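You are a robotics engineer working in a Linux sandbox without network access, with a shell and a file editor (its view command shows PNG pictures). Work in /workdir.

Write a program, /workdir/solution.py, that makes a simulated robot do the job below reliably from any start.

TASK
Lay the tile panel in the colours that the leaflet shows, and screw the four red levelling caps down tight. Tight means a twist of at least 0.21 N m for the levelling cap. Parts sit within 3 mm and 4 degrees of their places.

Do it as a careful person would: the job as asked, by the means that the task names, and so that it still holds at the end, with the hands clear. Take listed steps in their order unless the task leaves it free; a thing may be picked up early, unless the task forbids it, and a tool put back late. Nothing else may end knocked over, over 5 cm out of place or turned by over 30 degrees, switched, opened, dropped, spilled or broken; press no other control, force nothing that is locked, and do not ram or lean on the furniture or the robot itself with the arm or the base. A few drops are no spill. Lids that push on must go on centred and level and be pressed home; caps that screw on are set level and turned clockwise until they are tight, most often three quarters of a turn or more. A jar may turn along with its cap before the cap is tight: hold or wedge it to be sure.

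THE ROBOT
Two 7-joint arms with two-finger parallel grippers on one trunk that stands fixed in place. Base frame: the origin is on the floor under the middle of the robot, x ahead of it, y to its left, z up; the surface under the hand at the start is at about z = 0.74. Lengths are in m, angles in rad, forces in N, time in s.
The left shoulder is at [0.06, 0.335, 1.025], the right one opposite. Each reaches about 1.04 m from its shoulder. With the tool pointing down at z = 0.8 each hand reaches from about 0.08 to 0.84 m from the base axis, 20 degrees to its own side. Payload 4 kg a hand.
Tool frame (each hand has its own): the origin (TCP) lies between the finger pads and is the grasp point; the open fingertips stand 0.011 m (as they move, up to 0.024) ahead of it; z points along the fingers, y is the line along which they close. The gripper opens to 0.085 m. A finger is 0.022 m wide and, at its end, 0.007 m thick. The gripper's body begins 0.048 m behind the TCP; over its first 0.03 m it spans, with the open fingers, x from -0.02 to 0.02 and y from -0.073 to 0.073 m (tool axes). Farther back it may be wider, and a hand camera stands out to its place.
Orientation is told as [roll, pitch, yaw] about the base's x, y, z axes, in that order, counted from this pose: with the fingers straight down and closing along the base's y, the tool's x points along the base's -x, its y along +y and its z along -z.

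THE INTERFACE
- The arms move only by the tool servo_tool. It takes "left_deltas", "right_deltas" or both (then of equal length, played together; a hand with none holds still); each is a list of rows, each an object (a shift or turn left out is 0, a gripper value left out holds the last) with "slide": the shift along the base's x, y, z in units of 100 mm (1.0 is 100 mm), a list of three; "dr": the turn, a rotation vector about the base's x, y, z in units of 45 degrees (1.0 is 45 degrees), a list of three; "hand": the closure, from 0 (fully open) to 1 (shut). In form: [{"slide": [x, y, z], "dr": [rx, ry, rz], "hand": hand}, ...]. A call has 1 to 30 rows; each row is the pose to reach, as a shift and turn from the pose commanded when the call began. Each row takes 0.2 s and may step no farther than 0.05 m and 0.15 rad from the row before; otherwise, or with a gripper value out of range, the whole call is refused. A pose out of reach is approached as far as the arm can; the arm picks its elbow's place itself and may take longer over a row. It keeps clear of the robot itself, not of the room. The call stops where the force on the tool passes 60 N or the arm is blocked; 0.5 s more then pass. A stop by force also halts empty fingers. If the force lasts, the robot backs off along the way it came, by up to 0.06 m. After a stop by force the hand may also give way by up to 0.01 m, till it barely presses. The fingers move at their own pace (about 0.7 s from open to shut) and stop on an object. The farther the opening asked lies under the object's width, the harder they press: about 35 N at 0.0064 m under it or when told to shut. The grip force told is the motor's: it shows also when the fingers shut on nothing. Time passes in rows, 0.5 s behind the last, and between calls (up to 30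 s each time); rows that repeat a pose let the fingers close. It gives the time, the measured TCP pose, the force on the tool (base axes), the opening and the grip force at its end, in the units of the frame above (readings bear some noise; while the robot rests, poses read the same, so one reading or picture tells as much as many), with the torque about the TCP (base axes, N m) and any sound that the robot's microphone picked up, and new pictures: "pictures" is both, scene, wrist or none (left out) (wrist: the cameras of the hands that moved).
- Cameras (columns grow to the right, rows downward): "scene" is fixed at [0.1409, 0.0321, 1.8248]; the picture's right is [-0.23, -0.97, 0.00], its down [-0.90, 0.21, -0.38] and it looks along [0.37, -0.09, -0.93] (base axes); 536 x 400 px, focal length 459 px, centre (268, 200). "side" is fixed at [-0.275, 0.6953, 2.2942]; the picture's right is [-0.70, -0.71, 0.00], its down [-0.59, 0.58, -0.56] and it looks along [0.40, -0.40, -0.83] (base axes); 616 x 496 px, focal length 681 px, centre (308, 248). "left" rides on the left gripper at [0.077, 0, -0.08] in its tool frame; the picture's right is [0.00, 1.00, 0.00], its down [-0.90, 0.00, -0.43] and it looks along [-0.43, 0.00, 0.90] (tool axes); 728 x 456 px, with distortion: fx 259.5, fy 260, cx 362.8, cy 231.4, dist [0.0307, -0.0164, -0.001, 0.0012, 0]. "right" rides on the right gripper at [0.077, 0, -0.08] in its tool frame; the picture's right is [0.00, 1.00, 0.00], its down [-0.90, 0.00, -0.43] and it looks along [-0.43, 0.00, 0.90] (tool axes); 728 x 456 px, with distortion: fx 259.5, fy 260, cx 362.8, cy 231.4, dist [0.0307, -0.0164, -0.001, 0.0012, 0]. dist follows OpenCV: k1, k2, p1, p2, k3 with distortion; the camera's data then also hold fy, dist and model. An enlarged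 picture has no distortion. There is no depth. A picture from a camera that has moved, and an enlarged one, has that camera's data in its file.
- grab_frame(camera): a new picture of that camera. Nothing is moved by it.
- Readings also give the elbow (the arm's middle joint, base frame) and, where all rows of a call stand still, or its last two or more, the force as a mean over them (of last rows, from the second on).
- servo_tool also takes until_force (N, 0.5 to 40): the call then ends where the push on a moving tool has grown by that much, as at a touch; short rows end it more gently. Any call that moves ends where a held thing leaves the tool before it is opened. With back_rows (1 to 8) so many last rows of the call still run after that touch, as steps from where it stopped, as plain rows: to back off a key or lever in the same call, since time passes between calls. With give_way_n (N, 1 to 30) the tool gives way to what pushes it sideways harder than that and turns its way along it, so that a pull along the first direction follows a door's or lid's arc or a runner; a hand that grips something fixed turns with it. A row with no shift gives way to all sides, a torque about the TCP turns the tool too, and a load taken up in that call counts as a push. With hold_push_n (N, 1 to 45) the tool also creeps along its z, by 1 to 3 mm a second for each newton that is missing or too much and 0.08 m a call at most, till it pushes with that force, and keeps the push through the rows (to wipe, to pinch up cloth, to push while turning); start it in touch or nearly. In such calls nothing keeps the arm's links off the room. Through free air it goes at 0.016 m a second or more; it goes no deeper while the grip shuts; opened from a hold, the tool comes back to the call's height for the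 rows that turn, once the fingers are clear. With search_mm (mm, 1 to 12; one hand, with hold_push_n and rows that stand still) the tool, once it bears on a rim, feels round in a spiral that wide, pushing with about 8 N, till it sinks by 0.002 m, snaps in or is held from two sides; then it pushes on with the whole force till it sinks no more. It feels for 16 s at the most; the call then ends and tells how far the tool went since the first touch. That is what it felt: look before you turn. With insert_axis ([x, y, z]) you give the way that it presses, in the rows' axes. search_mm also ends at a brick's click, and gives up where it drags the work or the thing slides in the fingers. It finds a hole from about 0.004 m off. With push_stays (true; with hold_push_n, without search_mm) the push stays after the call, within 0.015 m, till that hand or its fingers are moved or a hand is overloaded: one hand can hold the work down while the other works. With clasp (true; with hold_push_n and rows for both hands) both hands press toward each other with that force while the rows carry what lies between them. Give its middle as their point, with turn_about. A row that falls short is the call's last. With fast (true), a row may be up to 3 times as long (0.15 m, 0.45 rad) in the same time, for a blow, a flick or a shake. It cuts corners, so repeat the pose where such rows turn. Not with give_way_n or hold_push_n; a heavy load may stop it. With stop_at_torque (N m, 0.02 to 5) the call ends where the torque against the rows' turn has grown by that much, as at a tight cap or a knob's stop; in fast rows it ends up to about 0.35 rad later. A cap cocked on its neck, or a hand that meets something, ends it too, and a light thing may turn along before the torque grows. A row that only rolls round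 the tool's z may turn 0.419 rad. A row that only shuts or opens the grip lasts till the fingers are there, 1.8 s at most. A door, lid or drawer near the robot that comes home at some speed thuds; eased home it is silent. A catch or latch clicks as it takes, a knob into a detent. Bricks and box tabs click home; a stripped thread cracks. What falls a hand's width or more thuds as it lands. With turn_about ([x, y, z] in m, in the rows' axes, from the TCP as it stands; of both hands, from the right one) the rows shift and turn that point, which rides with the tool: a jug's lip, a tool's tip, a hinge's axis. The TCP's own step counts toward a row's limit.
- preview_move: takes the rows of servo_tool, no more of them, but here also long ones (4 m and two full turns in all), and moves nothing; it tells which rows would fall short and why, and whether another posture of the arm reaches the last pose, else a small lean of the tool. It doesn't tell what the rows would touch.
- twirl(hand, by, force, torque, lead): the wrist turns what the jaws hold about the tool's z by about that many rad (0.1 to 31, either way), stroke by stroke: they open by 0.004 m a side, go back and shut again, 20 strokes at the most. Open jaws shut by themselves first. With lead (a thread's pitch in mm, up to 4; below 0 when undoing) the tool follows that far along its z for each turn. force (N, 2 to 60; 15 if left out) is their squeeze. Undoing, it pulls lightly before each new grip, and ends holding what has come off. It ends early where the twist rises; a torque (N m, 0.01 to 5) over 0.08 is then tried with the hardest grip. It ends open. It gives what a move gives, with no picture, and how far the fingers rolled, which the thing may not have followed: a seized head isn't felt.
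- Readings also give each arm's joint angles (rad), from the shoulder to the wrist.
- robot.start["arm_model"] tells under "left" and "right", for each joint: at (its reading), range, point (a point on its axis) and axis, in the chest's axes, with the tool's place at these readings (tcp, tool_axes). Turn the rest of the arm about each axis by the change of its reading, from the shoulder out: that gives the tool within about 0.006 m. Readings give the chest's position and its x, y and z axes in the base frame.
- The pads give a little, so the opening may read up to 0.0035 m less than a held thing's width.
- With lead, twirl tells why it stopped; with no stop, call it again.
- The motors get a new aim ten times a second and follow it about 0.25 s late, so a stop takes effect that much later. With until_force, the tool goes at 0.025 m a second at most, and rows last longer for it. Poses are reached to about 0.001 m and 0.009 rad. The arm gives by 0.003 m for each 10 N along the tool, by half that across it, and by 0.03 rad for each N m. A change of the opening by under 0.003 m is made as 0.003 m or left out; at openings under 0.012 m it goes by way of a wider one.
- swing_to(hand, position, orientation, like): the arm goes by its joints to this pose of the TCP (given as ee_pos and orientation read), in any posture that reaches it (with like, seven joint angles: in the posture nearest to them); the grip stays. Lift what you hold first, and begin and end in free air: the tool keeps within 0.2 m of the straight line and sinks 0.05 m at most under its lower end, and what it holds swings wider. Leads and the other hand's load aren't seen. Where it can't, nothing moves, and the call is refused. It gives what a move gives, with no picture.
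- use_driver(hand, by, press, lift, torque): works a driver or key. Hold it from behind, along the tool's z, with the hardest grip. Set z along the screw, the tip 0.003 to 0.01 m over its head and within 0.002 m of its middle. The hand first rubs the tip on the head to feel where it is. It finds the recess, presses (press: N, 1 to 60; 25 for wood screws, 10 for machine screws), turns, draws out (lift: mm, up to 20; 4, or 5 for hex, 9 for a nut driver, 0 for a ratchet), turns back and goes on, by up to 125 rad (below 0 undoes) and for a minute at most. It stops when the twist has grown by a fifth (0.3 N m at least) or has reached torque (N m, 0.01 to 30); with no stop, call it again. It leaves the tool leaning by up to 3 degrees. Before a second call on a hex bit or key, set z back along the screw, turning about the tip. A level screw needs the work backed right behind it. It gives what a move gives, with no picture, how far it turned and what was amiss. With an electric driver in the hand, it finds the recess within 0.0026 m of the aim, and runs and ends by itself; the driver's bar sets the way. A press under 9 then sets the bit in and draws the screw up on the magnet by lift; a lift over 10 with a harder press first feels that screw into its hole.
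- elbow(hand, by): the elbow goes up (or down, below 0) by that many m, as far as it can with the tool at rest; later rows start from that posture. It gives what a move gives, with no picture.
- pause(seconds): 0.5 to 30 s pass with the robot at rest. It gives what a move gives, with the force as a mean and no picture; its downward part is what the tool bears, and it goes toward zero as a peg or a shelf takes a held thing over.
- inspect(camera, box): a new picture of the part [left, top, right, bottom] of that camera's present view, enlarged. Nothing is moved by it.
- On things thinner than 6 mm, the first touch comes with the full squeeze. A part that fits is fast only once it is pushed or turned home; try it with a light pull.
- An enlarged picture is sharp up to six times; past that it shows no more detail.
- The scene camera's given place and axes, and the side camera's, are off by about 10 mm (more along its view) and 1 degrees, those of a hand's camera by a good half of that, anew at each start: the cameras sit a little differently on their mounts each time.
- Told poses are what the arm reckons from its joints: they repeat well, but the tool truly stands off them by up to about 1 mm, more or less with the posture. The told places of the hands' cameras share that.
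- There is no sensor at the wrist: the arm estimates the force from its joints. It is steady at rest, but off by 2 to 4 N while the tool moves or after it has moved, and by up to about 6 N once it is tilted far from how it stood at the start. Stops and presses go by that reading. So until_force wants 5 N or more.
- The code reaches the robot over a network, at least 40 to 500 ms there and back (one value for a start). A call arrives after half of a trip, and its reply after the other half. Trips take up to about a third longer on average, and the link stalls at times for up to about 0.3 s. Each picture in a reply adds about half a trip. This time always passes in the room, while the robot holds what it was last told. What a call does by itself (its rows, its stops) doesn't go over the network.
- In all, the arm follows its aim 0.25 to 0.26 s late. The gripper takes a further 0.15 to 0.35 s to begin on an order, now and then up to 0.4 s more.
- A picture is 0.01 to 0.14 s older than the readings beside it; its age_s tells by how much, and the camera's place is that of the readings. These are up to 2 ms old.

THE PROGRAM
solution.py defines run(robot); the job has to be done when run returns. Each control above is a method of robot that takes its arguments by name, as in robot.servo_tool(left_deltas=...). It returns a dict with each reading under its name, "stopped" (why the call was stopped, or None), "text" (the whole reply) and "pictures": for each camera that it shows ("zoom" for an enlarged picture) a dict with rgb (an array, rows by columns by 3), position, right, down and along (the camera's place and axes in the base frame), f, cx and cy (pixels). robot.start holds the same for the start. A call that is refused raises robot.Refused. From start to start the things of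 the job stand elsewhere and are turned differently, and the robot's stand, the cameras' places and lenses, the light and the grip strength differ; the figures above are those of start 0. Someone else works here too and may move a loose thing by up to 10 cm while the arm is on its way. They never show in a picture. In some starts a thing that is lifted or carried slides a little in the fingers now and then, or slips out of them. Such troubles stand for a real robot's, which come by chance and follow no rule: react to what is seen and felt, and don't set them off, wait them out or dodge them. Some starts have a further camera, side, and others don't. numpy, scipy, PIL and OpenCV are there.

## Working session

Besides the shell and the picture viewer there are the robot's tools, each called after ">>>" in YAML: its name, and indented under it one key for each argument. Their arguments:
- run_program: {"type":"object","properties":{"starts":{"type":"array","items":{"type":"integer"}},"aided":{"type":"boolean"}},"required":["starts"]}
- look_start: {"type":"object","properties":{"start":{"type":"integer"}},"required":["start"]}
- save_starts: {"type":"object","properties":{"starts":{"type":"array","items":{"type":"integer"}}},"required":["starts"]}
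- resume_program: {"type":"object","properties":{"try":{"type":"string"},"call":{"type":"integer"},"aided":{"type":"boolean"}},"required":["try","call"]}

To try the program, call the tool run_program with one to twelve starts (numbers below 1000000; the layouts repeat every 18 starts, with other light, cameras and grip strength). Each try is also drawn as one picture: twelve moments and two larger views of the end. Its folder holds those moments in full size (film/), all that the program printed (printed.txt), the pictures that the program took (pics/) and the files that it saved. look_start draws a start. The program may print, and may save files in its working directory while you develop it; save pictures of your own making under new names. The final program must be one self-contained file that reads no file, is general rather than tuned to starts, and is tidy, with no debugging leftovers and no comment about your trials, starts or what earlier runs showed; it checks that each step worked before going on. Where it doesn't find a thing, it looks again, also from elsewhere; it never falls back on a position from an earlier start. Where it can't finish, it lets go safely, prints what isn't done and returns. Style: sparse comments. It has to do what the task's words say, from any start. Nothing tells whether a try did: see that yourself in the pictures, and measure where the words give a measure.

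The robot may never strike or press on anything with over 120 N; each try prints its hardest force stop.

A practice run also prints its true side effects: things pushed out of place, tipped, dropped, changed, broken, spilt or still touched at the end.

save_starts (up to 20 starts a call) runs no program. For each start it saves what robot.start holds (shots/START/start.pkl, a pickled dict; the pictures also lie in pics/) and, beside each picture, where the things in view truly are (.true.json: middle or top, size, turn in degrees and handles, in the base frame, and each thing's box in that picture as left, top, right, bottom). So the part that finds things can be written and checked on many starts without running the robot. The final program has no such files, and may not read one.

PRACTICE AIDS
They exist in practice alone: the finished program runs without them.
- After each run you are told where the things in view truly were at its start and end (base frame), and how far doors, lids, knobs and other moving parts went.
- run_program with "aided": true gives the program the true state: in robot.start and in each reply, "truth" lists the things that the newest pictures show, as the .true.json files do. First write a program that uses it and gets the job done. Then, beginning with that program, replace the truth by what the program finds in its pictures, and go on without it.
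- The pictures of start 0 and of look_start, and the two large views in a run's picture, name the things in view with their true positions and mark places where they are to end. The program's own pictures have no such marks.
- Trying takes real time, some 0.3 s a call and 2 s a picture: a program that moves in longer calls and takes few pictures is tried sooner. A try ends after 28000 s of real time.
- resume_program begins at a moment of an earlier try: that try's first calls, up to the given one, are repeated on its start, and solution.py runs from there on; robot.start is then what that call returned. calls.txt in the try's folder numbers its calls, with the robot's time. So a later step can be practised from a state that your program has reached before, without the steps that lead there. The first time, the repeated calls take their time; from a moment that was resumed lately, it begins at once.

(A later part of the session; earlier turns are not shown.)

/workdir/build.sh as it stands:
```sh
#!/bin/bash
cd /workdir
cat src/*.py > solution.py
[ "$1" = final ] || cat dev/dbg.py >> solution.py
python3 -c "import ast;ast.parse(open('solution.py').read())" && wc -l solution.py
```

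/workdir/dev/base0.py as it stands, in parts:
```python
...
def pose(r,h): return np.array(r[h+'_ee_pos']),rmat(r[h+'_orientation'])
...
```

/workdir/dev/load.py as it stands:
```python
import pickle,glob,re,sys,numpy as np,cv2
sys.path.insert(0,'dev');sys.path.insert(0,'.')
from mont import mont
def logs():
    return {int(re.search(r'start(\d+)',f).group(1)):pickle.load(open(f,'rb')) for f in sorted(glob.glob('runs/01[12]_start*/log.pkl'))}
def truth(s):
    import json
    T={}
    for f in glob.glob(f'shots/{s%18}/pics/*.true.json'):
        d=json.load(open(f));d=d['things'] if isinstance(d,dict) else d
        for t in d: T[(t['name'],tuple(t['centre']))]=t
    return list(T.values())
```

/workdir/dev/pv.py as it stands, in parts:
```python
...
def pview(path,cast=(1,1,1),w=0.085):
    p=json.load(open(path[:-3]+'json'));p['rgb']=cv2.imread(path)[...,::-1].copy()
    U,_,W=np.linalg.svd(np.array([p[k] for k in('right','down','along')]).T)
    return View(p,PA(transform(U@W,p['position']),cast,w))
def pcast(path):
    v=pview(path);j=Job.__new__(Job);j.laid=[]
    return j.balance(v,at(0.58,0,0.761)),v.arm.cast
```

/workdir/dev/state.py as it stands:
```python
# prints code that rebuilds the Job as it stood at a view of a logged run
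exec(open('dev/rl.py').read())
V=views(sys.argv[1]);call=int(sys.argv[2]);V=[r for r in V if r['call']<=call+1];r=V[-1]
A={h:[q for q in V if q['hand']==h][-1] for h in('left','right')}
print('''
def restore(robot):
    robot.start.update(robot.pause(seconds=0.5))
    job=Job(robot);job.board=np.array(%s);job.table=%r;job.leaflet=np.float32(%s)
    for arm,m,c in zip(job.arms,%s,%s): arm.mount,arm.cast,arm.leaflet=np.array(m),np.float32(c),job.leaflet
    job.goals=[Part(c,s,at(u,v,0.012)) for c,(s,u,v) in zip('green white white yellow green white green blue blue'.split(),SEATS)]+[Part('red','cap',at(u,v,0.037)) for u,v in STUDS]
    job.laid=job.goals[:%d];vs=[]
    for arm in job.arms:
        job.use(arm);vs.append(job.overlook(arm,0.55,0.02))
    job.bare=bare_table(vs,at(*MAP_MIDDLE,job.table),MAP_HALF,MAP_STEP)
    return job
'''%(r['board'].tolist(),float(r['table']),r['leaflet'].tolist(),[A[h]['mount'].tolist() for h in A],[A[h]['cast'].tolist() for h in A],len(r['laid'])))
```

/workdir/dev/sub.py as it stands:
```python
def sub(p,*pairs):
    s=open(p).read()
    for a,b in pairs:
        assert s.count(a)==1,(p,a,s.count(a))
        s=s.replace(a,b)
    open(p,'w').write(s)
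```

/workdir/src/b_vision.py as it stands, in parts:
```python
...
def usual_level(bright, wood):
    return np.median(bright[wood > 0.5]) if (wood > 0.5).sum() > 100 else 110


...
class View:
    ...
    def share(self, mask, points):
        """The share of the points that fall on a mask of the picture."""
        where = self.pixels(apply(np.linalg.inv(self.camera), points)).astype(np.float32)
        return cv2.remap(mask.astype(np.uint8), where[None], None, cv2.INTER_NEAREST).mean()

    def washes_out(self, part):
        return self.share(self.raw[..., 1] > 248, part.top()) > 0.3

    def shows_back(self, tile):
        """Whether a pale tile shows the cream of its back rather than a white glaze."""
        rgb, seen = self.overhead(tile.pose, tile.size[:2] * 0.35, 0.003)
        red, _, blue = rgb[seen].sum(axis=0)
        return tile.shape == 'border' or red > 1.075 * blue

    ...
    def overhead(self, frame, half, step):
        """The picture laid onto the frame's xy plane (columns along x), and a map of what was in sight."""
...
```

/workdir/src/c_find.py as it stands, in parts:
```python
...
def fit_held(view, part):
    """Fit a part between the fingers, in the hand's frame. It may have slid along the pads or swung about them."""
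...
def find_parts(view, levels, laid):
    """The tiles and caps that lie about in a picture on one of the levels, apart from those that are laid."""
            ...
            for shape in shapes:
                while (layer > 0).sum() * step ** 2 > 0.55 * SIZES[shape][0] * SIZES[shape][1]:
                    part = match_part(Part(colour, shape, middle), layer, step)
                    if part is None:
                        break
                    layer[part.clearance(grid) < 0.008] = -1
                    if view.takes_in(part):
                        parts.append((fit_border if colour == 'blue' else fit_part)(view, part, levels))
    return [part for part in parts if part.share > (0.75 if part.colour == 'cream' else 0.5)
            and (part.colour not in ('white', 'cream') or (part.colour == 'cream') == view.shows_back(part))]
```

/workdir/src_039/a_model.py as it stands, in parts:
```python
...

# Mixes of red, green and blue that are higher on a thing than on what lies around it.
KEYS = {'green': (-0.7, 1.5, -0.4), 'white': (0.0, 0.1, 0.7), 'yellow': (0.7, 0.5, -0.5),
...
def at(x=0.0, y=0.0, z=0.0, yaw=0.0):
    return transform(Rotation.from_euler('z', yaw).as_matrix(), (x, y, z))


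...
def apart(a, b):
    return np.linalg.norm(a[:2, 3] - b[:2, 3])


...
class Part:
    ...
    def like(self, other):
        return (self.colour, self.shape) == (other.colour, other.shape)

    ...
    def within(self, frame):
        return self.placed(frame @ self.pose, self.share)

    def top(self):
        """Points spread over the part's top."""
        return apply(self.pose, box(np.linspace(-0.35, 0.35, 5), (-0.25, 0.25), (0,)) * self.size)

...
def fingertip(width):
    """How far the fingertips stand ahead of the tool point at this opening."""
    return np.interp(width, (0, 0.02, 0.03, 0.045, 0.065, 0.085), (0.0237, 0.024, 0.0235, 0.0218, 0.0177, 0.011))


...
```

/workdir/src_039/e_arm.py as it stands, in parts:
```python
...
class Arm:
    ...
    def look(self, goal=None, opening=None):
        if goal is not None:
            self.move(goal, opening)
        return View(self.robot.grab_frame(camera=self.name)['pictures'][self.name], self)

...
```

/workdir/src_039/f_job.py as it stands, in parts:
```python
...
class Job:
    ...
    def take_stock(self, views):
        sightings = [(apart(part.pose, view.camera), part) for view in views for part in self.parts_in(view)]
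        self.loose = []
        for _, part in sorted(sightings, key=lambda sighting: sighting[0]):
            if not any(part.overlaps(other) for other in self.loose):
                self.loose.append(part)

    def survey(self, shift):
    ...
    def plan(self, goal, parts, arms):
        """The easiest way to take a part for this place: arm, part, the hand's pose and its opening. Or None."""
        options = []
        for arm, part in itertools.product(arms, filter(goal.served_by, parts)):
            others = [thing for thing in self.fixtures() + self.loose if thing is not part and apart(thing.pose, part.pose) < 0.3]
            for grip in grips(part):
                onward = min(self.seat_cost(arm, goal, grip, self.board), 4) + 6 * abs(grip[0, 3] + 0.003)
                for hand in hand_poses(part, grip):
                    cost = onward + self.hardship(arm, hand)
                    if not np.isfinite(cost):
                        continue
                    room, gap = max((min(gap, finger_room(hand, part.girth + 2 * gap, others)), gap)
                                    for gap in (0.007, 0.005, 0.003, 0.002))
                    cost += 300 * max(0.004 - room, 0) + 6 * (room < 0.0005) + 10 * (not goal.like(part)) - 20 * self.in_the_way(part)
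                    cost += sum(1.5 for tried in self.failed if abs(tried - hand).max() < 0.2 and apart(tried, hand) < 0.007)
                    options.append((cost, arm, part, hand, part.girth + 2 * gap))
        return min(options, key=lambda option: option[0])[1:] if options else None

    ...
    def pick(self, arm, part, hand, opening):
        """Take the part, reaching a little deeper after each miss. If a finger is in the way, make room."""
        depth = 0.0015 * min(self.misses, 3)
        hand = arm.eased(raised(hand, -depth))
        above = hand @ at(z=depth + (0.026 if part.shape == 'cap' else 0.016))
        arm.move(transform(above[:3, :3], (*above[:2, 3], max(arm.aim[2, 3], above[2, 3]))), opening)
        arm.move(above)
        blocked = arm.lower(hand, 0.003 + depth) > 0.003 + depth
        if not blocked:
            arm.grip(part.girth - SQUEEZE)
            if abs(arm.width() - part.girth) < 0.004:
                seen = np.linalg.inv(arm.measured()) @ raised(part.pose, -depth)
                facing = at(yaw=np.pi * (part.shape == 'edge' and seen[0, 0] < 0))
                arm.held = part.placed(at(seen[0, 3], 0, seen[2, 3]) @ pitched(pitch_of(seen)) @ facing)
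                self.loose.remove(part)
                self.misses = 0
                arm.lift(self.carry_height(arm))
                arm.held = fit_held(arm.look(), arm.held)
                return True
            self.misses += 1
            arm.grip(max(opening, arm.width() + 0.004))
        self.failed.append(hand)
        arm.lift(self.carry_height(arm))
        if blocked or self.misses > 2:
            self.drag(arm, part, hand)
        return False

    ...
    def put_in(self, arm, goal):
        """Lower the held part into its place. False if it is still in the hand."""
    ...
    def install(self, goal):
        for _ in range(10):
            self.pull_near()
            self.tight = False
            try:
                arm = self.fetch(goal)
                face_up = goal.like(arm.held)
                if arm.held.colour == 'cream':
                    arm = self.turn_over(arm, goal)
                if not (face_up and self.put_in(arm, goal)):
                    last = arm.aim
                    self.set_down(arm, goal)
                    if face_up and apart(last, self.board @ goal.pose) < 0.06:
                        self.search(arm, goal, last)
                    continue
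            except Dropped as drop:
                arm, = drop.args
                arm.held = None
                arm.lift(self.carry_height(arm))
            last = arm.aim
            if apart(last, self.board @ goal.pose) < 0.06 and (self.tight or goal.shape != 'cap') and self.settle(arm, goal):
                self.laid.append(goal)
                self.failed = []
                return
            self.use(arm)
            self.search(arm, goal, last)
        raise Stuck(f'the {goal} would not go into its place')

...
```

```bash
cd /workdir; cat dev/rl.py; cat runs/046_start3040/printed.txt; sed -n 55,110p runs/046_start3040/calls.txt | cut -c1-150; python3 - <<'E'
import cv2,numpy as np
P='runs/046_start3040/pics/'
ims=[cv2.imread(P+n+'.png') for n in ('009_left','060_left','077_left','084_left','099_left','106_left')]
cv2.imwrite('dev/m.png',np.vstack([np.hstack(ims[i:i+2]) for i in (0,2,4)]))
E
```

```text
import sys;sys.path.insert(0,'dev')
from load import *
import time;from collections import Counter
exec(''.join(open(f).read() for f in sorted(glob.glob('src/*.py'))))
np.set_printoptions(suppress=True,linewidth=170)
def views(run):
    f=open(glob.glob(f'runs/{run}*/views.pkl')[0],'rb');out=[]
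    while True:
        try: out.append(pickle.load(f))
        except Exception: return out
class FA(Arm):
    def __init__(s,r):
        s.name=r['hand'];s.side=1 if s.name=='left' else -1;s.reading=r['read'];s.mount=r['mount'];s.cast=r['cast'];s.shoulder=np.array([0.06,0.335*s.side,1.025]);s.aim=s.measured();s.leaflet=r['leaflet'];s.held=None
        s.lens=r.get('lens',LENS)
LENS=None
def mk(r):
    p=dict(r['pic']);p['rgb']=cv2.imdecode(p['rgb'],1);return View(p,FA(r))
def mkjob(r,v):
    j=Job.__new__(Job);j.board=r['board'];j.table=r['table'];j.leaflet=r['leaflet'];j.laid=[Part(*x) for x in r['laid']];j.loose=[];j.failed=[]
    o=FA(r);o.side*=-1;o.shoulder=o.shoulder*(1,-1,1);j.arms=[v.arm,o];return j
def draw(v,solids,im=None,col=(0,255,255),z=1):
    im=cv2.resize(v.raw,None,fx=z,fy=z,interpolation=cv2.INTER_CUBIC).clip(0,255).astype('u1') if im is None else im
    for c in v.paint(solids)[1][:len(solids)]:
        if len(c)>2: cv2.polylines(im,[np.round(((v.pixels(c)+.5)*z-.5)*16).clip(-1e6,1e6).astype('i4')],True,col,1,cv2.LINE_AA,4)
    return im
def diff(a,b):
    d=np.linalg.inv(a)@b;return np.r_[d[:3,3]*1000,Rotation.from_matrix(d[:3,:3]).as_rotvec()*1000].round(1)
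def tparts(r):
    out=[]
    for t in r['truth'] or []:
        n=t['name'].split();sh={'wall':'long','half':'half','border':'border','cap':'cap'}.get(n[1])
        if sh is None: continue
        p=Part('red' if sh=='cap' else n[0],sh,at(*t['centre'][:2],t['centre'][2]+SIZES[sh][2]/2,np.radians(t['yaw'])));p.tilt=t['tilt'];out.append(p)
    return out
def recal(V):
    """old logs: calibrate afresh with the rigid camera"""
    for h in('left','right'):
        I=[r['i'] for r in V if r['hand']==h and r['who']=='calibrate'];R=[V[i] for i in [I[0]-1]+I]
        R[0]['mount']=None;v0=mk(R[0]);vs=[v0]
        for r in R[1:]: v=mk(r);v.arm=v0.arm;vs.append(v)
        v0.arm.cast=R[-1]['cast'];B=V[20]['board']
        P=[v.fit(board_solids([]),find_board(v,B,0.03,[]),(0.01,0.01,0.01,0.02,0.02,0.03),0.003)[0] for v in vs]
        m,B=calibrate(vs,P)
        for r in V:
            if r['hand']==h: r['mount']=m;r['cast']=v0.arm.cast;r['B']=B
    return V
Stopped: no green long tile could be picked up.
Not done: green long tile, blue border tile, blue border tile, levelling cap, levelling cap, levelling cap, levelling cap
55 135.0 s grab_frame
56 136.8 s servo_tool
57 136.9 s grab_frame
58 139.1 s servo_tool
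59 139.2 s grab_frame
60 170.9 s servo_tool
61 173.7 s servo_tool
62 173.8 s grab_frame
63 179.1 s servo_tool
64 180.2 s servo_tool
65 183.0 s servo_tool
66 184.4 s servo_tool
67 185.6 s servo_tool
68 185.7 s grab_frame
69 188.1 s servo_tool
70 188.2 s grab_frame
71 189.6 s servo_tool
72 194.8 s servo_tool
73 196.8 s servo_tool
74 198.0 s servo_tool
75 198.1 s grab_frame
76 199.3 s servo_tool
77 200.3 s servo_tool
78 202.2 s servo_tool
79 203.4 s servo_tool
80 205.9 s servo_tool
81 205.9 s grab_frame
82 211.0 s servo_tool
83 212.2 s servo_tool
84 214.8 s servo_tool
85 216.6 s servo_tool
86 217.8 s servo_tool
87 217.9 s grab_frame
88 222.2 s servo_tool
89 222.3 s grab_frame
90 225.0 s servo_tool
91 230.2 s servo_tool
92 231.3 s servo_tool
93 232.5 s servo_tool
94 232.6 s grab_frame
95 234.3 s servo_tool
96 235.3 s servo_tool
97 237.3 s servo_tool
98 238.5 s servo_tool
99 241.5 s servo_tool
100 241.6 s grab_frame
101 248.6 s servo_tool
102 248.7 s grab_frame
103 258.4 s servo_tool
104 258.5 s grab_frame
105 266.1 s servo_tool
106 266.2 s grab_frame
107 274.3 s servo_tool
108 274.4 s grab_frame
109 284.4 s servo_tool
110 284.5 s grab_frame
```

View /workdir/dev/m.png

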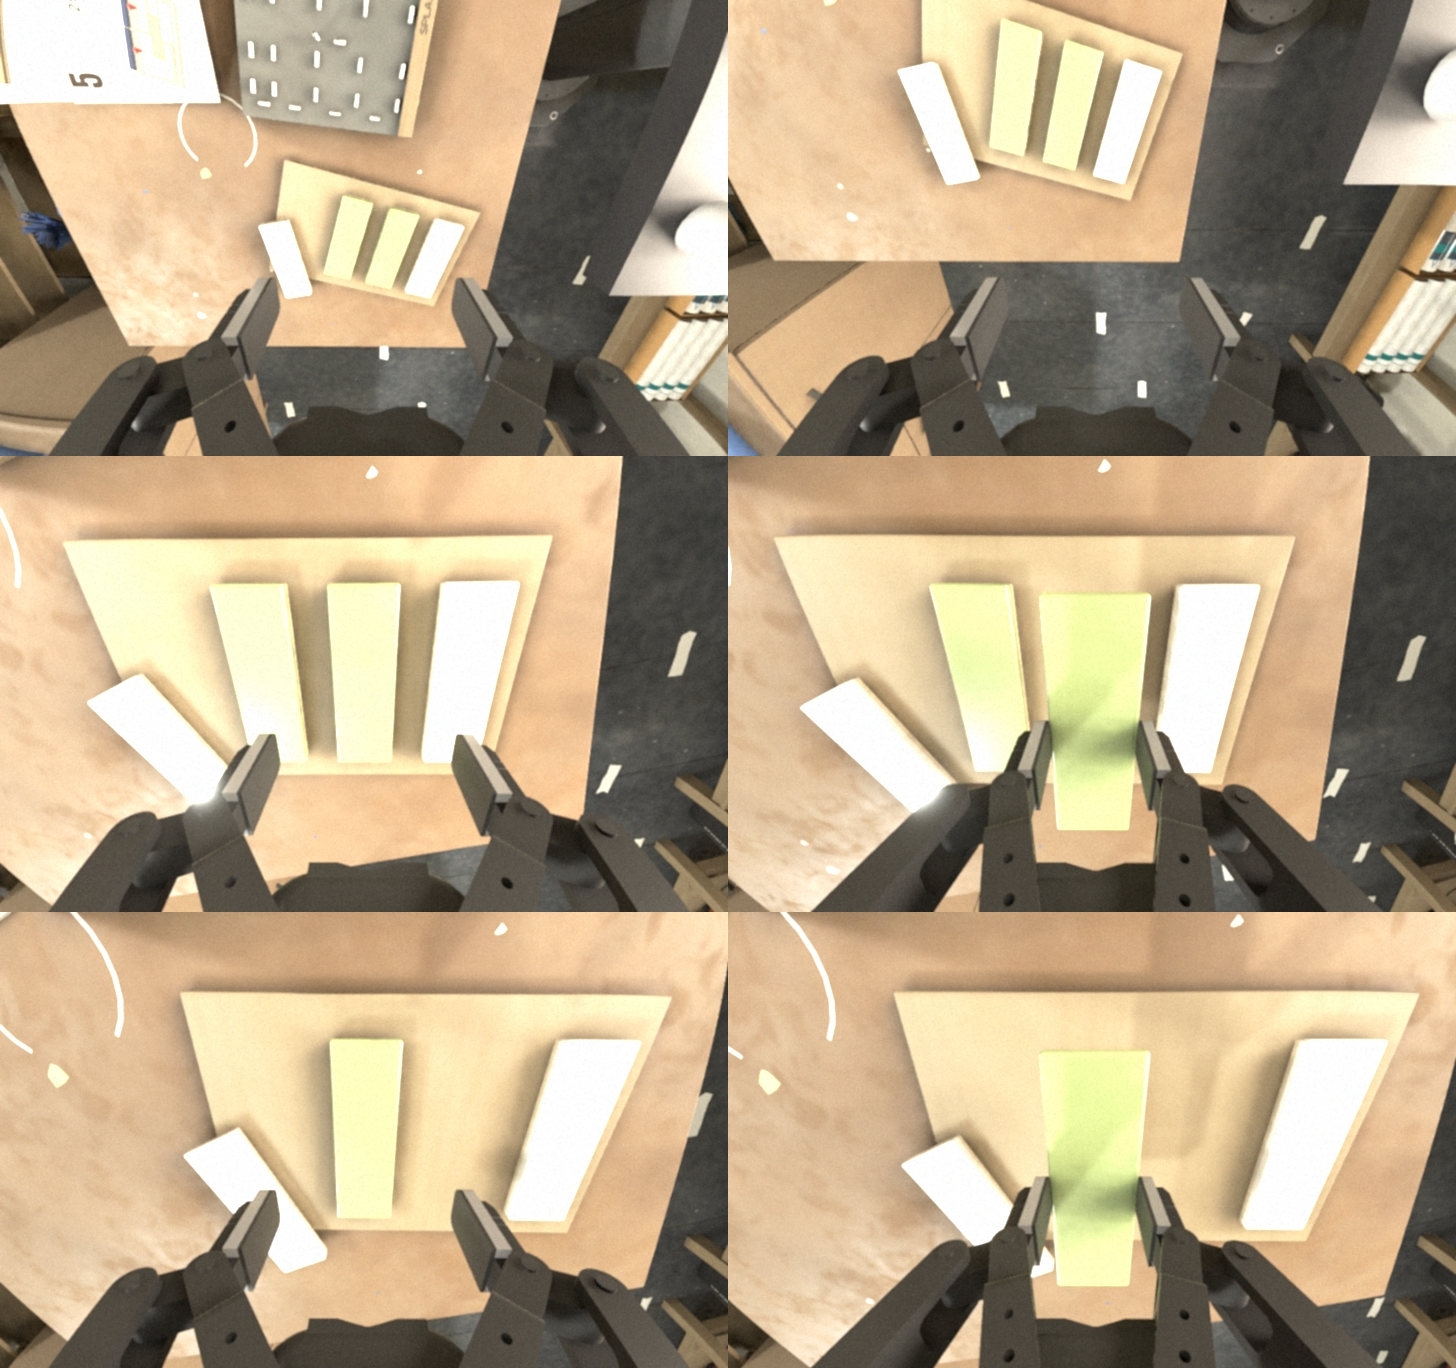

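```bash
cd /workdir; rm -rf src_046; cp -r src src_046; python3 - <<'E'
import sys;sys.path.insert(0,'dev')
from sub import sub
sub('src/a_model.py',("""# Mixes of red, green and blue that are higher""","""# The light glazes, as the logarithms of red and of blue over green.
GLAZES = {'white': (0.02, -0.02), 'green': (-0.08, -0.28), 'yellow': (0.26, -0.7)}

# Mixes of red, green and blue that are higher"""))
sub('src/b_vision.py',("""    def shows_back(self, tile):""","""    def bleaches_green(self, tile, level):
        \"\"\"Whether a washed-out tile is too low in blue, beside wood of this brightness, to be a white one.\"\"\"
        low = self.raw[..., 2] < min(245, 1.55 * level * self.arm.cast[2])
        return self.share(low & (self.raw[..., 1] > 248), tile.top()) > 0.5

    def glaze(self, tile):
        \"\"\"A light tile's colour, judged where the least light falls on it.\"\"\"
        rgb, seen = self.overhead(tile.pose, tile.size[:2] * (0.42, 0.3), 0.002)
        dim = seen & (rgb[..., 2] <= np.percentile(rgb[seen, 2], 20))
        red, green, blue = np.log(np.median(rgb[dim], axis=0) + 2)
        return min(GLAZES, key=lambda colour: np.linalg.norm(np.subtract(GLAZES[colour], (red - green, blue - green))))

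    def shows_back(self, tile):"""))
sub('src/c_find.py',("""    return [part for part in parts if part.share > (0.75""","""    for part in parts:
        if part.colour == 'white' and view.bleaches_green(part, usual_level(rgb.mean(-1), maps['wood'])):
            part.colour = 'green'
    return [part for part in parts if part.share > (0.75"""))
sub('src/f_job.py',("""                arm.held = fit_held(arm.look(), arm.held)
                return True
""","""                view = arm.look()
                arm.held = fit_held(view, arm.held)
                if part.colour in GLAZES and arm.held.share > 0.5:
                    arm.held.colour = view.glaze(arm.held.within(view.hand))
                return True
"""),
("""                    self.loose.append(part)
                    self.release""","""                    self.loose.append(Part(arm.held.colour, goal.shape, spot))
                    self.release"""),
("""                face_up = goal.like(arm.held)
""","""                ready = goal.like(arm.held)
"""),
("if not (face_up and self.put_in(arm, goal)):","if not (ready and self.put_in(arm, goal)):"),
("if face_up and apart(last","if ready and apart(last"))
E
cat > dev/t5.py <<'E'
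exec(open('dev/pv.py').read())
P='runs/046_start3040/pics/'
_,cast=pcast(P+'029_left.png');print(cast)
for n in ('009','011','047','058','060','063','065','077','099','120','123','125','128'):
    v=pview(P+n+'_left.png',cast)
    print(n,[(p.colour,p.shape,p.pose[:2,3].round(2).tolist(),round(float(p.share),2),bool(v.washes_out(p))) for p in find_parts(v,(0.74,0.749),[])])
for n in ('084','086','106','108'):
    v=pview(P+n+'_left.png',cast,0.045)
    h=fit_held(v,Part('white','long',at(-0.003,0,0.005-fingertip(0.045))))
    print(n,h.share,v.glaze(h.within(v.hand)))
E
python3 dev/t5.py
```

```text
[1.0635879 1.024562  0.9118502]
009 [('white', 'long', [0.72, 0.38], 0.81, True), ('green', 'long', [0.63, 0.34], 0.87, True), ('green', 'half', [0.57, 0.39], 0.81, True), ('white', 'long', [0.49, 0.38], 0.84, True)]
011 [('white', 'long', [0.72, 0.39], 0.82, True), ('green', 'long', [0.63, 0.35], 0.89, True), ('green', 'long', [0.56, 0.37], 0.85, True), ('white', 'long', [0.49, 0.39], 0.8, True)]
047 []
058 []
060 [('white', 'long', [0.72, 0.39], 0.83, True), ('green', 'long', [0.63, 0.35], 0.89, True), ('white', 'long', [0.49, 0.39], 0.82, True), ('white', 'half', [0.16, 0.42], 0.56, False)]
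063 [('white', 'half', [0.72, 0.35], 0.66, True), ('green', 'half', [0.67, 0.26], 0.53, True), ('green', 'long', [0.62, 0.35], 0.85, True), ('green', 'long', [0.56, 0.36], 0.84, True), ('white', 'long', [0.49, 0.38], 0.8, True)]
065 [('green', 'long', [0.62, 0.33], 0.95, True), ('green', 'long', [0.56, 0.35], 0.93, True), ('white', 'half', [0.48, 0.34], 0.71, True)]
077 [('green', 'half', [0.68, 0.27], 0.51, True), ('green', 'long', [0.62, 0.35], 0.85, True), ('green', 'long', [0.56, 0.37], 0.94, True), ('white', 'long', [0.49, 0.38], 0.86, True)]
099 [('green', 'long', [0.62, 0.33], 0.74, True), ('white', 'half', [0.72, 0.35], 0.85, True), ('white', 'long', [0.5, 0.38], 0.71, True)]
120 [('white', 'long', [0.72, 0.38], 0.93, True)]
123 [('green', 'long', [0.55, 0.1], 0.84, True), ('white', 'long', [0.72, 0.38], 0.85, True)]
125 []
128 [('green', 'half', [0.7, 0.27], 0.53, False), ('white', 'long', [0.5, 0.38], 0.75, True)]
084 0.5767012632140704 green
086 0.6346324047779377 green
106 0.53974971448806 green
108 0.5692129691272201 green
```

```bash
cd /workdir; python3 - <<'E'
import sys;sys.path.insert(0,'dev')
from sub import sub
sub('src/f_job.py',("Part(arm.held.colour, goal.shape, spot))","Part(arm.held.colour, goal.shape, spot, 1.0))"),
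("""                    cost += sum(1.5 for tried""","""                    cost += 20 * max(0.65 - part.share, 0)
                    cost += sum(1.5 for tried"""))
E
./build.sh
```

```text
1657 solution.py
```

>>> run_program:
  starts: [3040,3102,2049]

```text
start 3040: the program ran to its end; ended at 1118 s after 494 calls; force stops 0; side effects: none; picture: runs/047_start3040/film.png
truly, at the start (base frame, m): tile backer board middle [0.629, 0.02, 0.763], turned -97.0 degrees; green wall tile middle [0.559, 0.365, 0.755], turned -105.0 degrees; white wall tile middle [0.727, 0.386, 0.755], turned -80.0 degrees; white half tile middle [0.546, -0.371, 0.755], turned -98.0 degrees; yellow wall tile middle [0.481, -0.313, 0.755], turned -98.0 degrees; green half tile middle [0.559, -0.276, 0.755], turned -98.0 degrees; white wall tile middle [0.489, 0.383, 0.755], turned -105.0 degrees; green wall tile middle [0.628, 0.346, 0.755], turned -105.0 degrees; blue border tile middle [0.612, -0.332, 0.755], turned -98.0 degrees; blue border tile middle [0.659, -0.338, 0.755], turned -98.0 degrees; levelling cap middle [0.724, -0.275, 0.761], turned -98.0 degrees; levelling cap middle [0.717, -0.322, 0.761], turned -98.0 degrees; levelling cap middle [0.711, -0.37, 0.761], turned -98.0 degrees; levelling cap middle [0.704, -0.417, 0.761], turned -98.0 degrees; small tile board middle [0.595, -0.329, 0.744], turned -98.0 degrees; long tile board middle [0.593, 0.355, 0.744], turned -105.0 degrees
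truly, at the end (base frame, m): tile backer board middle [0.614, 0.023, 0.763], turned -97.0 degrees; green wall tile middle [0.647, -0.054, 0.767], turned -97.0 degrees; white wall tile middle [0.664, 0.09, 0.767], turned -97.0 degrees; white half tile middle [0.618, 0.132, 0.767], turned 83.0 degrees; yellow wall tile middle [0.606, 0.023, 0.767], turned -97.0 degrees; green half tile middle [0.594, -0.084, 0.767], turned -96.0 degrees; white wall tile middle [0.548, -0.042, 0.767], turned -96.0 degrees; green wall tile middle [0.565, 0.102, 0.767], turned -97.0 degrees; blue border tile middle [0.702, 0.086, 0.767], turned -96.0 degrees; blue border tile middle [0.685, -0.058, 0.767], turned -97.0 degrees; levelling cap middle [0.623, -0.051, 0.785], turned 103.0 degrees; levelling cap middle [0.581, 0.027, 0.785], turned -19.0 degrees; levelling cap middle [0.681, 0.015, 0.785], turned 138.0 degrees; levelling cap middle [0.639, 0.093, 0.785], turned 139.0 degrees; long tile board middle [0.593, 0.355, 0.744], turned -105.0 degrees; small tile board middle [0.595, -0.329, 0.744], turned -98.0 degrees
The panel is laid and its four caps are tight.
clock 1118 real 1516 views 91 drops 0

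start 3102: the program ran to its end; ended at 1036 s after 484 calls; force stops 0; side effects: none; picture: runs/047_start3102/film.png
truly, at the start (base frame, m): tile backer board middle [0.696, 0.007, 0.763], turned -89.0 degrees; green wall tile middle [0.62, 0.352, 0.755], turned -104.0 degrees; white wall tile middle [0.779, 0.28, 0.755], turned -121.0 degrees; white half tile middle [0.607, -0.419, 0.755], turned -76.0 degrees; yellow wall tile middle [0.525, -0.39, 0.755], turned -76.0 degrees; green half tile middle [0.584, -0.326, 0.755], turned -76.0 degrees; white wall tile middle [0.511, 0.315, 0.755], turned 92.0 degrees; green wall tile middle [0.69, 0.335, 0.755], turned -104.0 degrees; blue border tile middle [0.653, -0.358, 0.755], turned -76.0 degrees; blue border tile middle [0.699, -0.347, 0.755], turned -76.0 degrees; levelling cap middle [0.73, -0.233, 0.759], turned 167.0 degrees; levelling cap middle [0.748, -0.31, 0.761], turned -76.0 degrees; levelling cap middle [0.759, -0.357, 0.761], turned -76.0 degrees; levelling cap middle [0.755, -0.405, 0.761], turned 14.0 degrees; small tile board middle [0.637, -0.362, 0.744], turned -76.0 degrees
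truly, at the end (base frame, m): tile backer board middle [0.692, 0.007, 0.763], turned -89.0 degrees; green wall tile middle [0.633, 0.079, 0.767], turned -89.0 degrees; white wall tile middle [0.733, 0.081, 0.767], turned -89.0 degrees; white half tile middle [0.682, 0.116, 0.767], turned 91.0 degrees; yellow wall tile middle [0.684, 0.007, 0.767], turned -89.0 degrees; green half tile middle [0.685, -0.101, 0.767], turned -89.0 degrees; white wall tile middle [0.635, -0.066, 0.767], turned 91.0 degrees; green wall tile middle [0.735, -0.064, 0.767], turned -89.0 degrees; blue border tile middle [0.772, -0.064, 0.767], turned 91.0 degrees; blue border tile middle [0.77, 0.081, 0.767], turned -89.0 degrees; levelling cap middle [0.759, 0.008, 0.785], turned -68.0 degrees; levelling cap middle [0.71, -0.065, 0.785], turned 80.0 degrees; levelling cap middle [0.708, 0.08, 0.785], turned 149.0 degrees; levelling cap middle [0.659, 0.007, 0.785], turned -124.0 degrees; small tile board middle [0.637, -0.362, 0.744], turned -76.0 degrees; long tile board middle [0.655, 0.343, 0.744], turned -104.0 degrees
The panel is laid and its four caps are tight.
clock 1036 real 1428 views 80 drops 1

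start 2049: the program ran to its end; ended at 1268 s after 465 calls; force stops 0; side effects: none; picture: runs/047_start2049/film.png
truly, at the start (base frame, m): tile backer board middle [0.664, 0.075, 0.763], turned 9.0 degrees; green wall tile middle [0.617, 0.41, 0.755], turned -103.0 degrees; white wall tile middle [0.757, 0.379, 0.755], turned -103.0 degrees; white half tile middle [0.574, -0.358, 0.755], turned -104.0 degrees; yellow wall tile middle [0.528, -0.186, 0.755], turned 76.0 degrees; green half tile middle [0.62, -0.195, 0.755], turned 167.0 degrees; white wall tile middle [0.527, 0.447, 0.755], turned -72.0 degrees; green wall tile middle [0.687, 0.395, 0.755], turned -103.0 degrees; blue border tile middle [0.664, -0.281, 0.755], turned -102.0 degrees; blue border tile middle [0.71, -0.291, 0.755], turned -102.0 degrees; levelling cap middle [0.78, -0.232, 0.761], turned -102.0 degrees; levelling cap middle [0.77, -0.279, 0.761], turned -102.0 degrees; levelling cap middle [0.76, -0.326, 0.761], turned -102.0 degrees; levelling cap middle [0.62, -0.293, 0.761], turned -16.0 degrees; small tile board middle [0.648, -0.278, 0.744], turned -102.0 degrees
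truly, at the end (base frame, m): tile backer board middle [0.661, 0.069, 0.763], turned 5.0 degrees; green wall tile middle [0.729, 0.117, 0.767], turned -174.0 degrees; white wall tile middle [0.739, 0.017, 0.767], turned -175.0 degrees; white half tile middle [0.554, 0.05, 0.767], turned 5.0 degrees; yellow wall tile middle [0.662, 0.061, 0.767], turned -174.0 degrees; green half tile middle [0.771, 0.071, 0.767], turned -174.0 degrees; white wall tile middle [0.585, 0.103, 0.767], turned -175.0 degrees; green wall tile middle [0.595, 0.004, 0.767], turned 5.0 degrees; blue border tile middle [0.581, 0.141, 0.767], turned 5.0 degrees; blue border tile middle [0.726, 0.155, 0.767], turned 6.0 degrees; levelling cap middle [0.655, 0.135, 0.785], turned 57.0 degrees; levelling cap middle [0.732, 0.092, 0.785], turned 37.0 degrees; levelling cap middle [0.664, 0.036, 0.785], turned -56.0 degrees; levelling cap middle [0.587, 0.079, 0.785], turned 135.0 degrees; long tile board middle [0.652, 0.403, 0.744], turned -103.0 degrees; small tile board middle [0.648, -0.278, 0.744], turned -102.0 degrees
The panel is laid and its four caps are tight.
clock 1268 real 1621 views 90 drops 1
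```

```bash
cd /workdir; cat dev/chk.py | head -60; cat dev/res.sh; for s in 3040 3102 2049; do echo == $s; grep -c '^.*pick ' runs/047_start$s/trace.txt; grep -E 'set_down|survey|DROPPED|drag|sweep|turn_over|picked False' runs/047_start$s/trace.txt | cut -c1-140; done
```

```text
# checks seats and colours from the true state in the last views of aided runs
exec(open('dev/rl.py').read())
WANT='green white white yellow green white green blue blue'.split()
for d in sorted(glob.glob(f'runs/{sys.argv[1]}*')):
    T={}
    for r in views(d[5:])[-1:]:
        B=[t for t in r['truth'] if 'backer' in t['name']][0];B=at(*B['centre'][:2],0.761,np.radians(B['yaw']));P=tparts(r)
    out=[]
    for c,(s,u,v) in list(zip(WANT,SEATS))+[('red',('cap',u,v)) for u,v in STUDS]:
        g=B@at(u,v);m=[p for p in P if (p.colour,p.shape)==(c,s) and apart(p.pose,g)<0.01]
        out.append('%s%s %.1f/%.0f'%(c[0],s[0],apart(m[0].pose,g)*1000,(m[0].pose[2,3]-0.773)*1000) if m else '%s%s MISSING'%(c[0],s[0]))
    print(d[5:],' '.join(out))
#!/bin/bash
# res.sh RUN CALL [N]: build a program that resumes a logged run and lays the next N parts
cd /workdir; ./build.sh; python3 dev/state.py $1 $2 >> solution.py
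cat >> solution.py <<P
def _run(robot):
    job = restore(robot); job.survey(0)
    for goal in [g for g in job.goals if g not in job.laid][:${3:-1}]: job.install(goal)
    job.stand_clear(); print('resumed part done')
P
== 3040
34
 215.6 set_down
 344.6   picked False w 0.0587
 356.4   picked False w 0.0592
 385.9 survey
 476.4 set_down
 705.3 set_down
== 3102
31
 353.8 set_down
 417.4 !!!! DROPPED [0.6536 -0.3573 0.8304 y-1.330 t0.005] w 0.0087
 434.2 turn_over
 449.7  view 56 turn_over right [0.4494 -0.0296 0.8898 y3.141 t1.571] q7 0.80 res [-0.5  0.4 -0. ] call 242
 470.3 set_down
== 2049
34
 325.7 set_down
 402.3 !!!! DROPPED [0.5220 0.2335 0.8275 y-2.322 t0.006] w 0.0343
 536.2 set_down
 915.8 set_down
```

View /workdir/runs/047_start3040/film.png

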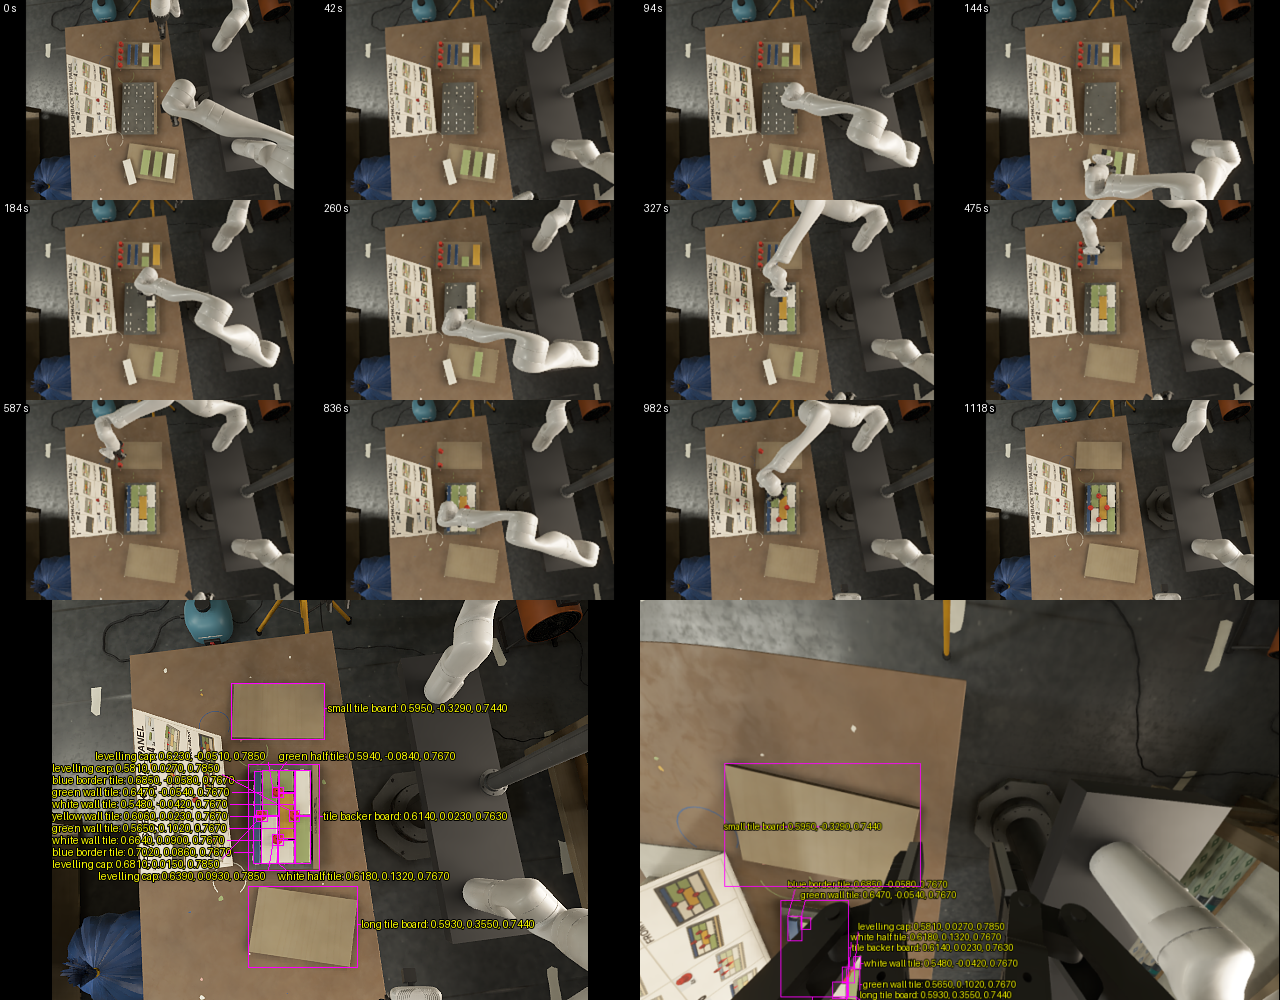

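```bash
cd /workdir; awk '$1>300 && $1<440' runs/047_start3040/trace.txt | cut -c1-260; grep -E 'stock' runs/047_start3040/trace.txt | cut -c1-600
```

```text
 300.4  view 40 fetch right [0.5599 -0.2764 0.8397 y-1.718 t0.003] q7 0.78 res [ 0.2 -0.4 -0.3] call 149
 300.4   sees g h 0.559 -0.276 0.761 t0 q0.86; b b 0.612 -0.332 0.761 t0 q0.96; r c 0.724 -0.276 0.774 t0 q0.85; r c 0.718 -0.323 0.774 t0 q0.76
 300.4 pick right green half tile [0.5593 -0.2758 0.7611 y-1.716 t0.000] grip [ -0.    0.  -16.8] open 0.059 stretch 0.507
 307.1   lower ends 0.1 mm above
 309.9  view 41 pick right [0.5595 -0.2755 0.8283 y-1.718 t0.004] q7 0.77 res [0.1 0.2 0.2] call 155
 309.9   held [  0.1   0.  -17.    0.   -0.    0. ] -> [  0.8   0.2 -17.   -0.   -0.   -0. ] 0.8
 309.9   picked True w 0.0452
 312.0  view 42 hover right [0.5943 -0.0836 0.8289 y-1.691 t0.000] q7 0.59 res [0.1 0.3 0. ] call 157
 312.0   held [  0.8   0.2 -17.   -0.   -0.   -0. ] -> [  0.9   0.2 -17.    0.   -0.1  -0.1] 0.7
 312.0   board True 0.71 [-0.1 -0.1  0.3  0.1 -0.4 -0.1]
 319.4    call servo_tool right touch  F [ 1. -2.  2.] w 0.0452
 319.4   lower ends 5.5 mm above
 322.0  view 43 settle right [0.5941 -0.0837 0.8366 y-1.681 t0.002] q7 0.61 res [-0.   0.   0.4] call 162
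 322.0   board True 0.7 [-0.  -0.1 -0.1 -0.  -0.1  0.9]
 322.0   seated green half tile True [-0.3 -0.3  0.  -0.  -0.   9.1] 0.87 
 326.7   lower ends 2.1 mm above
 327.9   lies_flat True
 327.9 ==== install white long tile [-0.0725  0.0425] call 166
 334.2  view 44 fetch left [0.7227 0.3856 0.8400 y1.745 t0.004] q7 1.44 res [ 0.  -0.  -0.1] call 169
 334.2   sees w l 0.727 0.386 0.766 t2 q0.80
 334.2 pick left white long tile [0.7268 0.3856 0.7659 y1.753 t0.028] grip [-20.    0.  -16.8] open 0.059 stretch 0.668
 340.4   lower ends -0.0 mm above
 344.6   picked False w 0.0587
 346.1  view 45 fetch left [0.7270 0.3851 0.8403 y1.754 t0.005] q7 1.43 res [ 0.2 -0.4  0.1] call 177
 346.1   sees w l 0.727 0.385 0.765 t2 q0.79
 346.1 pick left white long tile [0.7271 0.3853 0.7654 y1.752 t0.031] grip [ 20.   -0.  -16.8] open 0.059 stretch 0.674
 352.6   lower ends -0.5 mm above
 356.4   picked False w 0.0592
 357.4  view 46 fetch left [0.7271 0.3859 0.8403 y1.754 t0.005] q7 1.42 res [-0.   0.5  0.1] call 185
 357.4   sees w l 0.726 0.386 0.764 t2 q0.80; w h 0.557 0.407 0.752 t0 q0.74
 357.4 pick left white long tile [0.7257 0.3859 0.7643 y1.731 t0.030] grip [-35.   -0.  -16.8] open 0.059 stretch 0.669
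 364.9   lower ends -0.7 mm above
 367.9  view 47 pick left [0.7198 0.4210 0.8287 y1.728 t0.028] q7 1.51 res [-0.2  0.  -0.3] call 191
 367.9   held [-35.3   0.  -17.1   0.   -2.4   0. ] -> [-34.2   0.1 -17.   -0.   -2.4   0.1] 0.85
 367.9   picked True w 0.0447
 370.8  view 48 hover left [0.6690 0.1230 0.8293 y1.455 t0.002] q7 1.28 res [-0.1 -0.3  0.2] call 193
 370.8   held [-34.2   0.1 -17.   -0.   -2.4   0.1] -> [-34.1   0.1 -17.   -0.   -2.5   0.2] 0.85
 370.8   board True 0.74 [-1.1 -0.6 -1.1 -0.2  0.8  1.4]
 377.3    call servo_tool left touch  F [0. 1. 1.] w 0.0447
 377.3   lower ends 5.9 mm above
 379.9  view 49 settle left [0.6687 0.1242 0.8358 y1.455 t0.002] q7 1.28 res [-0.1 -0.3 -0.2] call 198
 379.9   board True 0.74 [ 0.2 -0.1 -0.2  0.  -0.2  2.1]
 379.9   seated white long tile True [-0.1 -0.3  0.  -0.  -0.  -7. ] 0.93 
 384.7   lower ends 2.9 mm above
 385.9   lies_flat True
 385.9 ==== install green long tile [0.0725 0.0425] call 202
 385.9 survey
 388.9  view 50 overlook left [0.5301 0.4399 1.0304 y1.576 t0.004] q7 1.72 res [ 0.1 -0.1  0.2] call 204
 390.8  view 51 overlook left [0.5299 0.2398 1.0297 y1.575 t0.006] q7 1.28 res [-0.1 -0.1 -0.3] call 206
 393.1  view 52 overlook left [0.5300 0.0198 1.0298 y1.569 t0.002] q7 0.89 res [ 0.  -0.1 -0.2] call 208
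 393.1   board True 0.69 [ 0.  -0.7  0.4 -0.3  0.3  1.1]
 399.3  view 53 overlook right [0.5303 -0.4393 1.0303 y-1.573 t0.005] q7 1.42 res [0.2 0.5 0.1] call 211
 401.2  view 54 overlook right [0.5301 -0.2402 1.0299 y-1.566 t0.004] q7 1.02 res [ 0.1 -0.2 -0.2] call 213
 403.3  view 55 overlook right [0.5294 -0.0199 1.0298 y-1.567 t0.002] q7 0.67 res [-0.5  0.1 -0.2] call 215
 403.3   board True 0.74 [ 1.   0.6  0.2  0.2 -0.  -5.2]
 403.3   sees g h 0.730 0.381 0.752 t0 q0.50; g l 0.559 0.365 0.761 t0 q0.82
 403.3   sees g h 0.695 0.263 0.761 t0 q0.53
 403.3   sees g h 0.551 0.331 0.761 t0 q0.63
 403.3   sees b b 0.613 -0.332 0.761 t0 q0.98; b b 0.660 -0.339 0.761 t0 q0.95; r c 0.704 -0.418 0.774 t0 q0.90; r c 0.715 -0.371 0.765 t0 q0.87; r c 0.722 -0.322 0.765 t0 q0.86
 403.3   sees b b 0.611 -0.333 0.761 t0 q0.95; b b 0.658 -0.339 0.761 t0 q0.94; r c 0.709 -0.370 0.774 t0 q0.80; r c 0.721 -0.327 0.765 t0 q0.84; r c 0.728 -0.278 0.765 t0 q0.89
 403.3   sees b b 0.613 -0.343 0.752 t0 q0.95; b b 0.661 -0.350 0.752 t0 q0.98
 403.3 stock 9 g l 0.559 0.365 0.761 t0 q0.82; b b 0.613 -0.332 0.761 t0 q0.98; b b 0.660 -0.339 0.761 t0 q0.95; r c 0.704 -0.418 0.774 t0 q0.90; r c 0.715 -0.371 0.765 t0 q0.87; r c 0.722 -0.322 0.765 t0 q0.86; g h 0.695 0.263 0.761 t0 q0.53; g h 0.730 0.381 
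 428.8  view 56 fetch left [0.5590 0.3644 0.8396 y1.306 t0.004] q7 1.80 res [ 0.1 -0.1 -0.4] call 218
 428.8   sees g l 0.558 0.366 0.761 t0 q0.91
 428.8 pick left green long tile [0.5579 0.3656 0.7611 y1.307 t0.000] grip [-20.    0.  -16.8] open 0.059 stretch 0.509
 436.8   lower ends -0.1 mm above
 439.4  view 57 pick left [0.5634 0.3848 0.8281 y1.307 t0.002] q7 1.82 res [ 0.2 -0.1 -0.1] call 224
 439.4   held [-19.9   0.  -17.    0.    2.    0. ] -> [-20.6   0.4 -16.9  -0.    2.   -0.2] 0.89
 439.4   picked True w 0.0447
  71.4 stock 13 g l 0.559 0.365 0.761 t0 q0.81; w h 0.546 -0.370 0.761 t0 q0.91; g h 0.560 -0.275 0.761 t0 q0.93; b b 0.613 -0.331 0.761 t0 q0.98; y l 0.481 -0.313 0.761 t0 q0.97; w l 0.491 0.383 0.769 t5 q0.70; g l 0.628 0.346 0.761 t0 q0.84; b b 0.660 -0.338 0.761 t0 q0.97; r c 0.718 -0.322 0.774 t0 q0.90; r c 0.715 -0.371 0.765 t0 q0.88; r c 0.724 -0.275 0.774 t0 q0.89; r c 0.704 -0.417 0.774 t0 q0.88; w l 0.723 0.385 0.766 t15 q0.81
 403.3 stock 9 g l 0.559 0.365 0.761 t0 q0.82; b b 0.613 -0.332 0.761 t0 q0.98; b b 0.660 -0.339 0.761 t0 q0.95; r c 0.704 -0.418 0.774 t0 q0.90; r c 0.715 -0.371 0.765 t0 q0.87; r c 0.722 -0.322 0.765 t0 q0.86; g h 0.695 0.263 0.761 t0 q0.53; g h 0.730 0.381 0.752 t0 q0.50; r c 0.728 -0.278 0.765 t0 q0.89
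```

```bash
cd /workdir; ./build.sh final; cp solution.py final_048.py; python3 - <<'E'
import ast,re,collections
s=open('solution.py').read();t=ast.parse(s)
names=set()
for n in ast.walk(t):
    if isinstance(n,(ast.FunctionDef,ast.ClassDef)): names.add(n.name)
for n in t.body:
    if isinstance(n,ast.Assign):
        for x in ast.walk(n.targets[0]):
            if isinstance(x,ast.Name): names.add(x.id)
print('unused',[n for n in names if len(re.findall(r'\b'+n+r'\b',s))<2])
print('file use',re.findall(r'open\(|pickle|imread|imwrite|truth|np\.load',s))
print(max(map(len,s.splitlines())))
E
```

```text
1550 solution.py
unused ['__str__']
file use []
137
```

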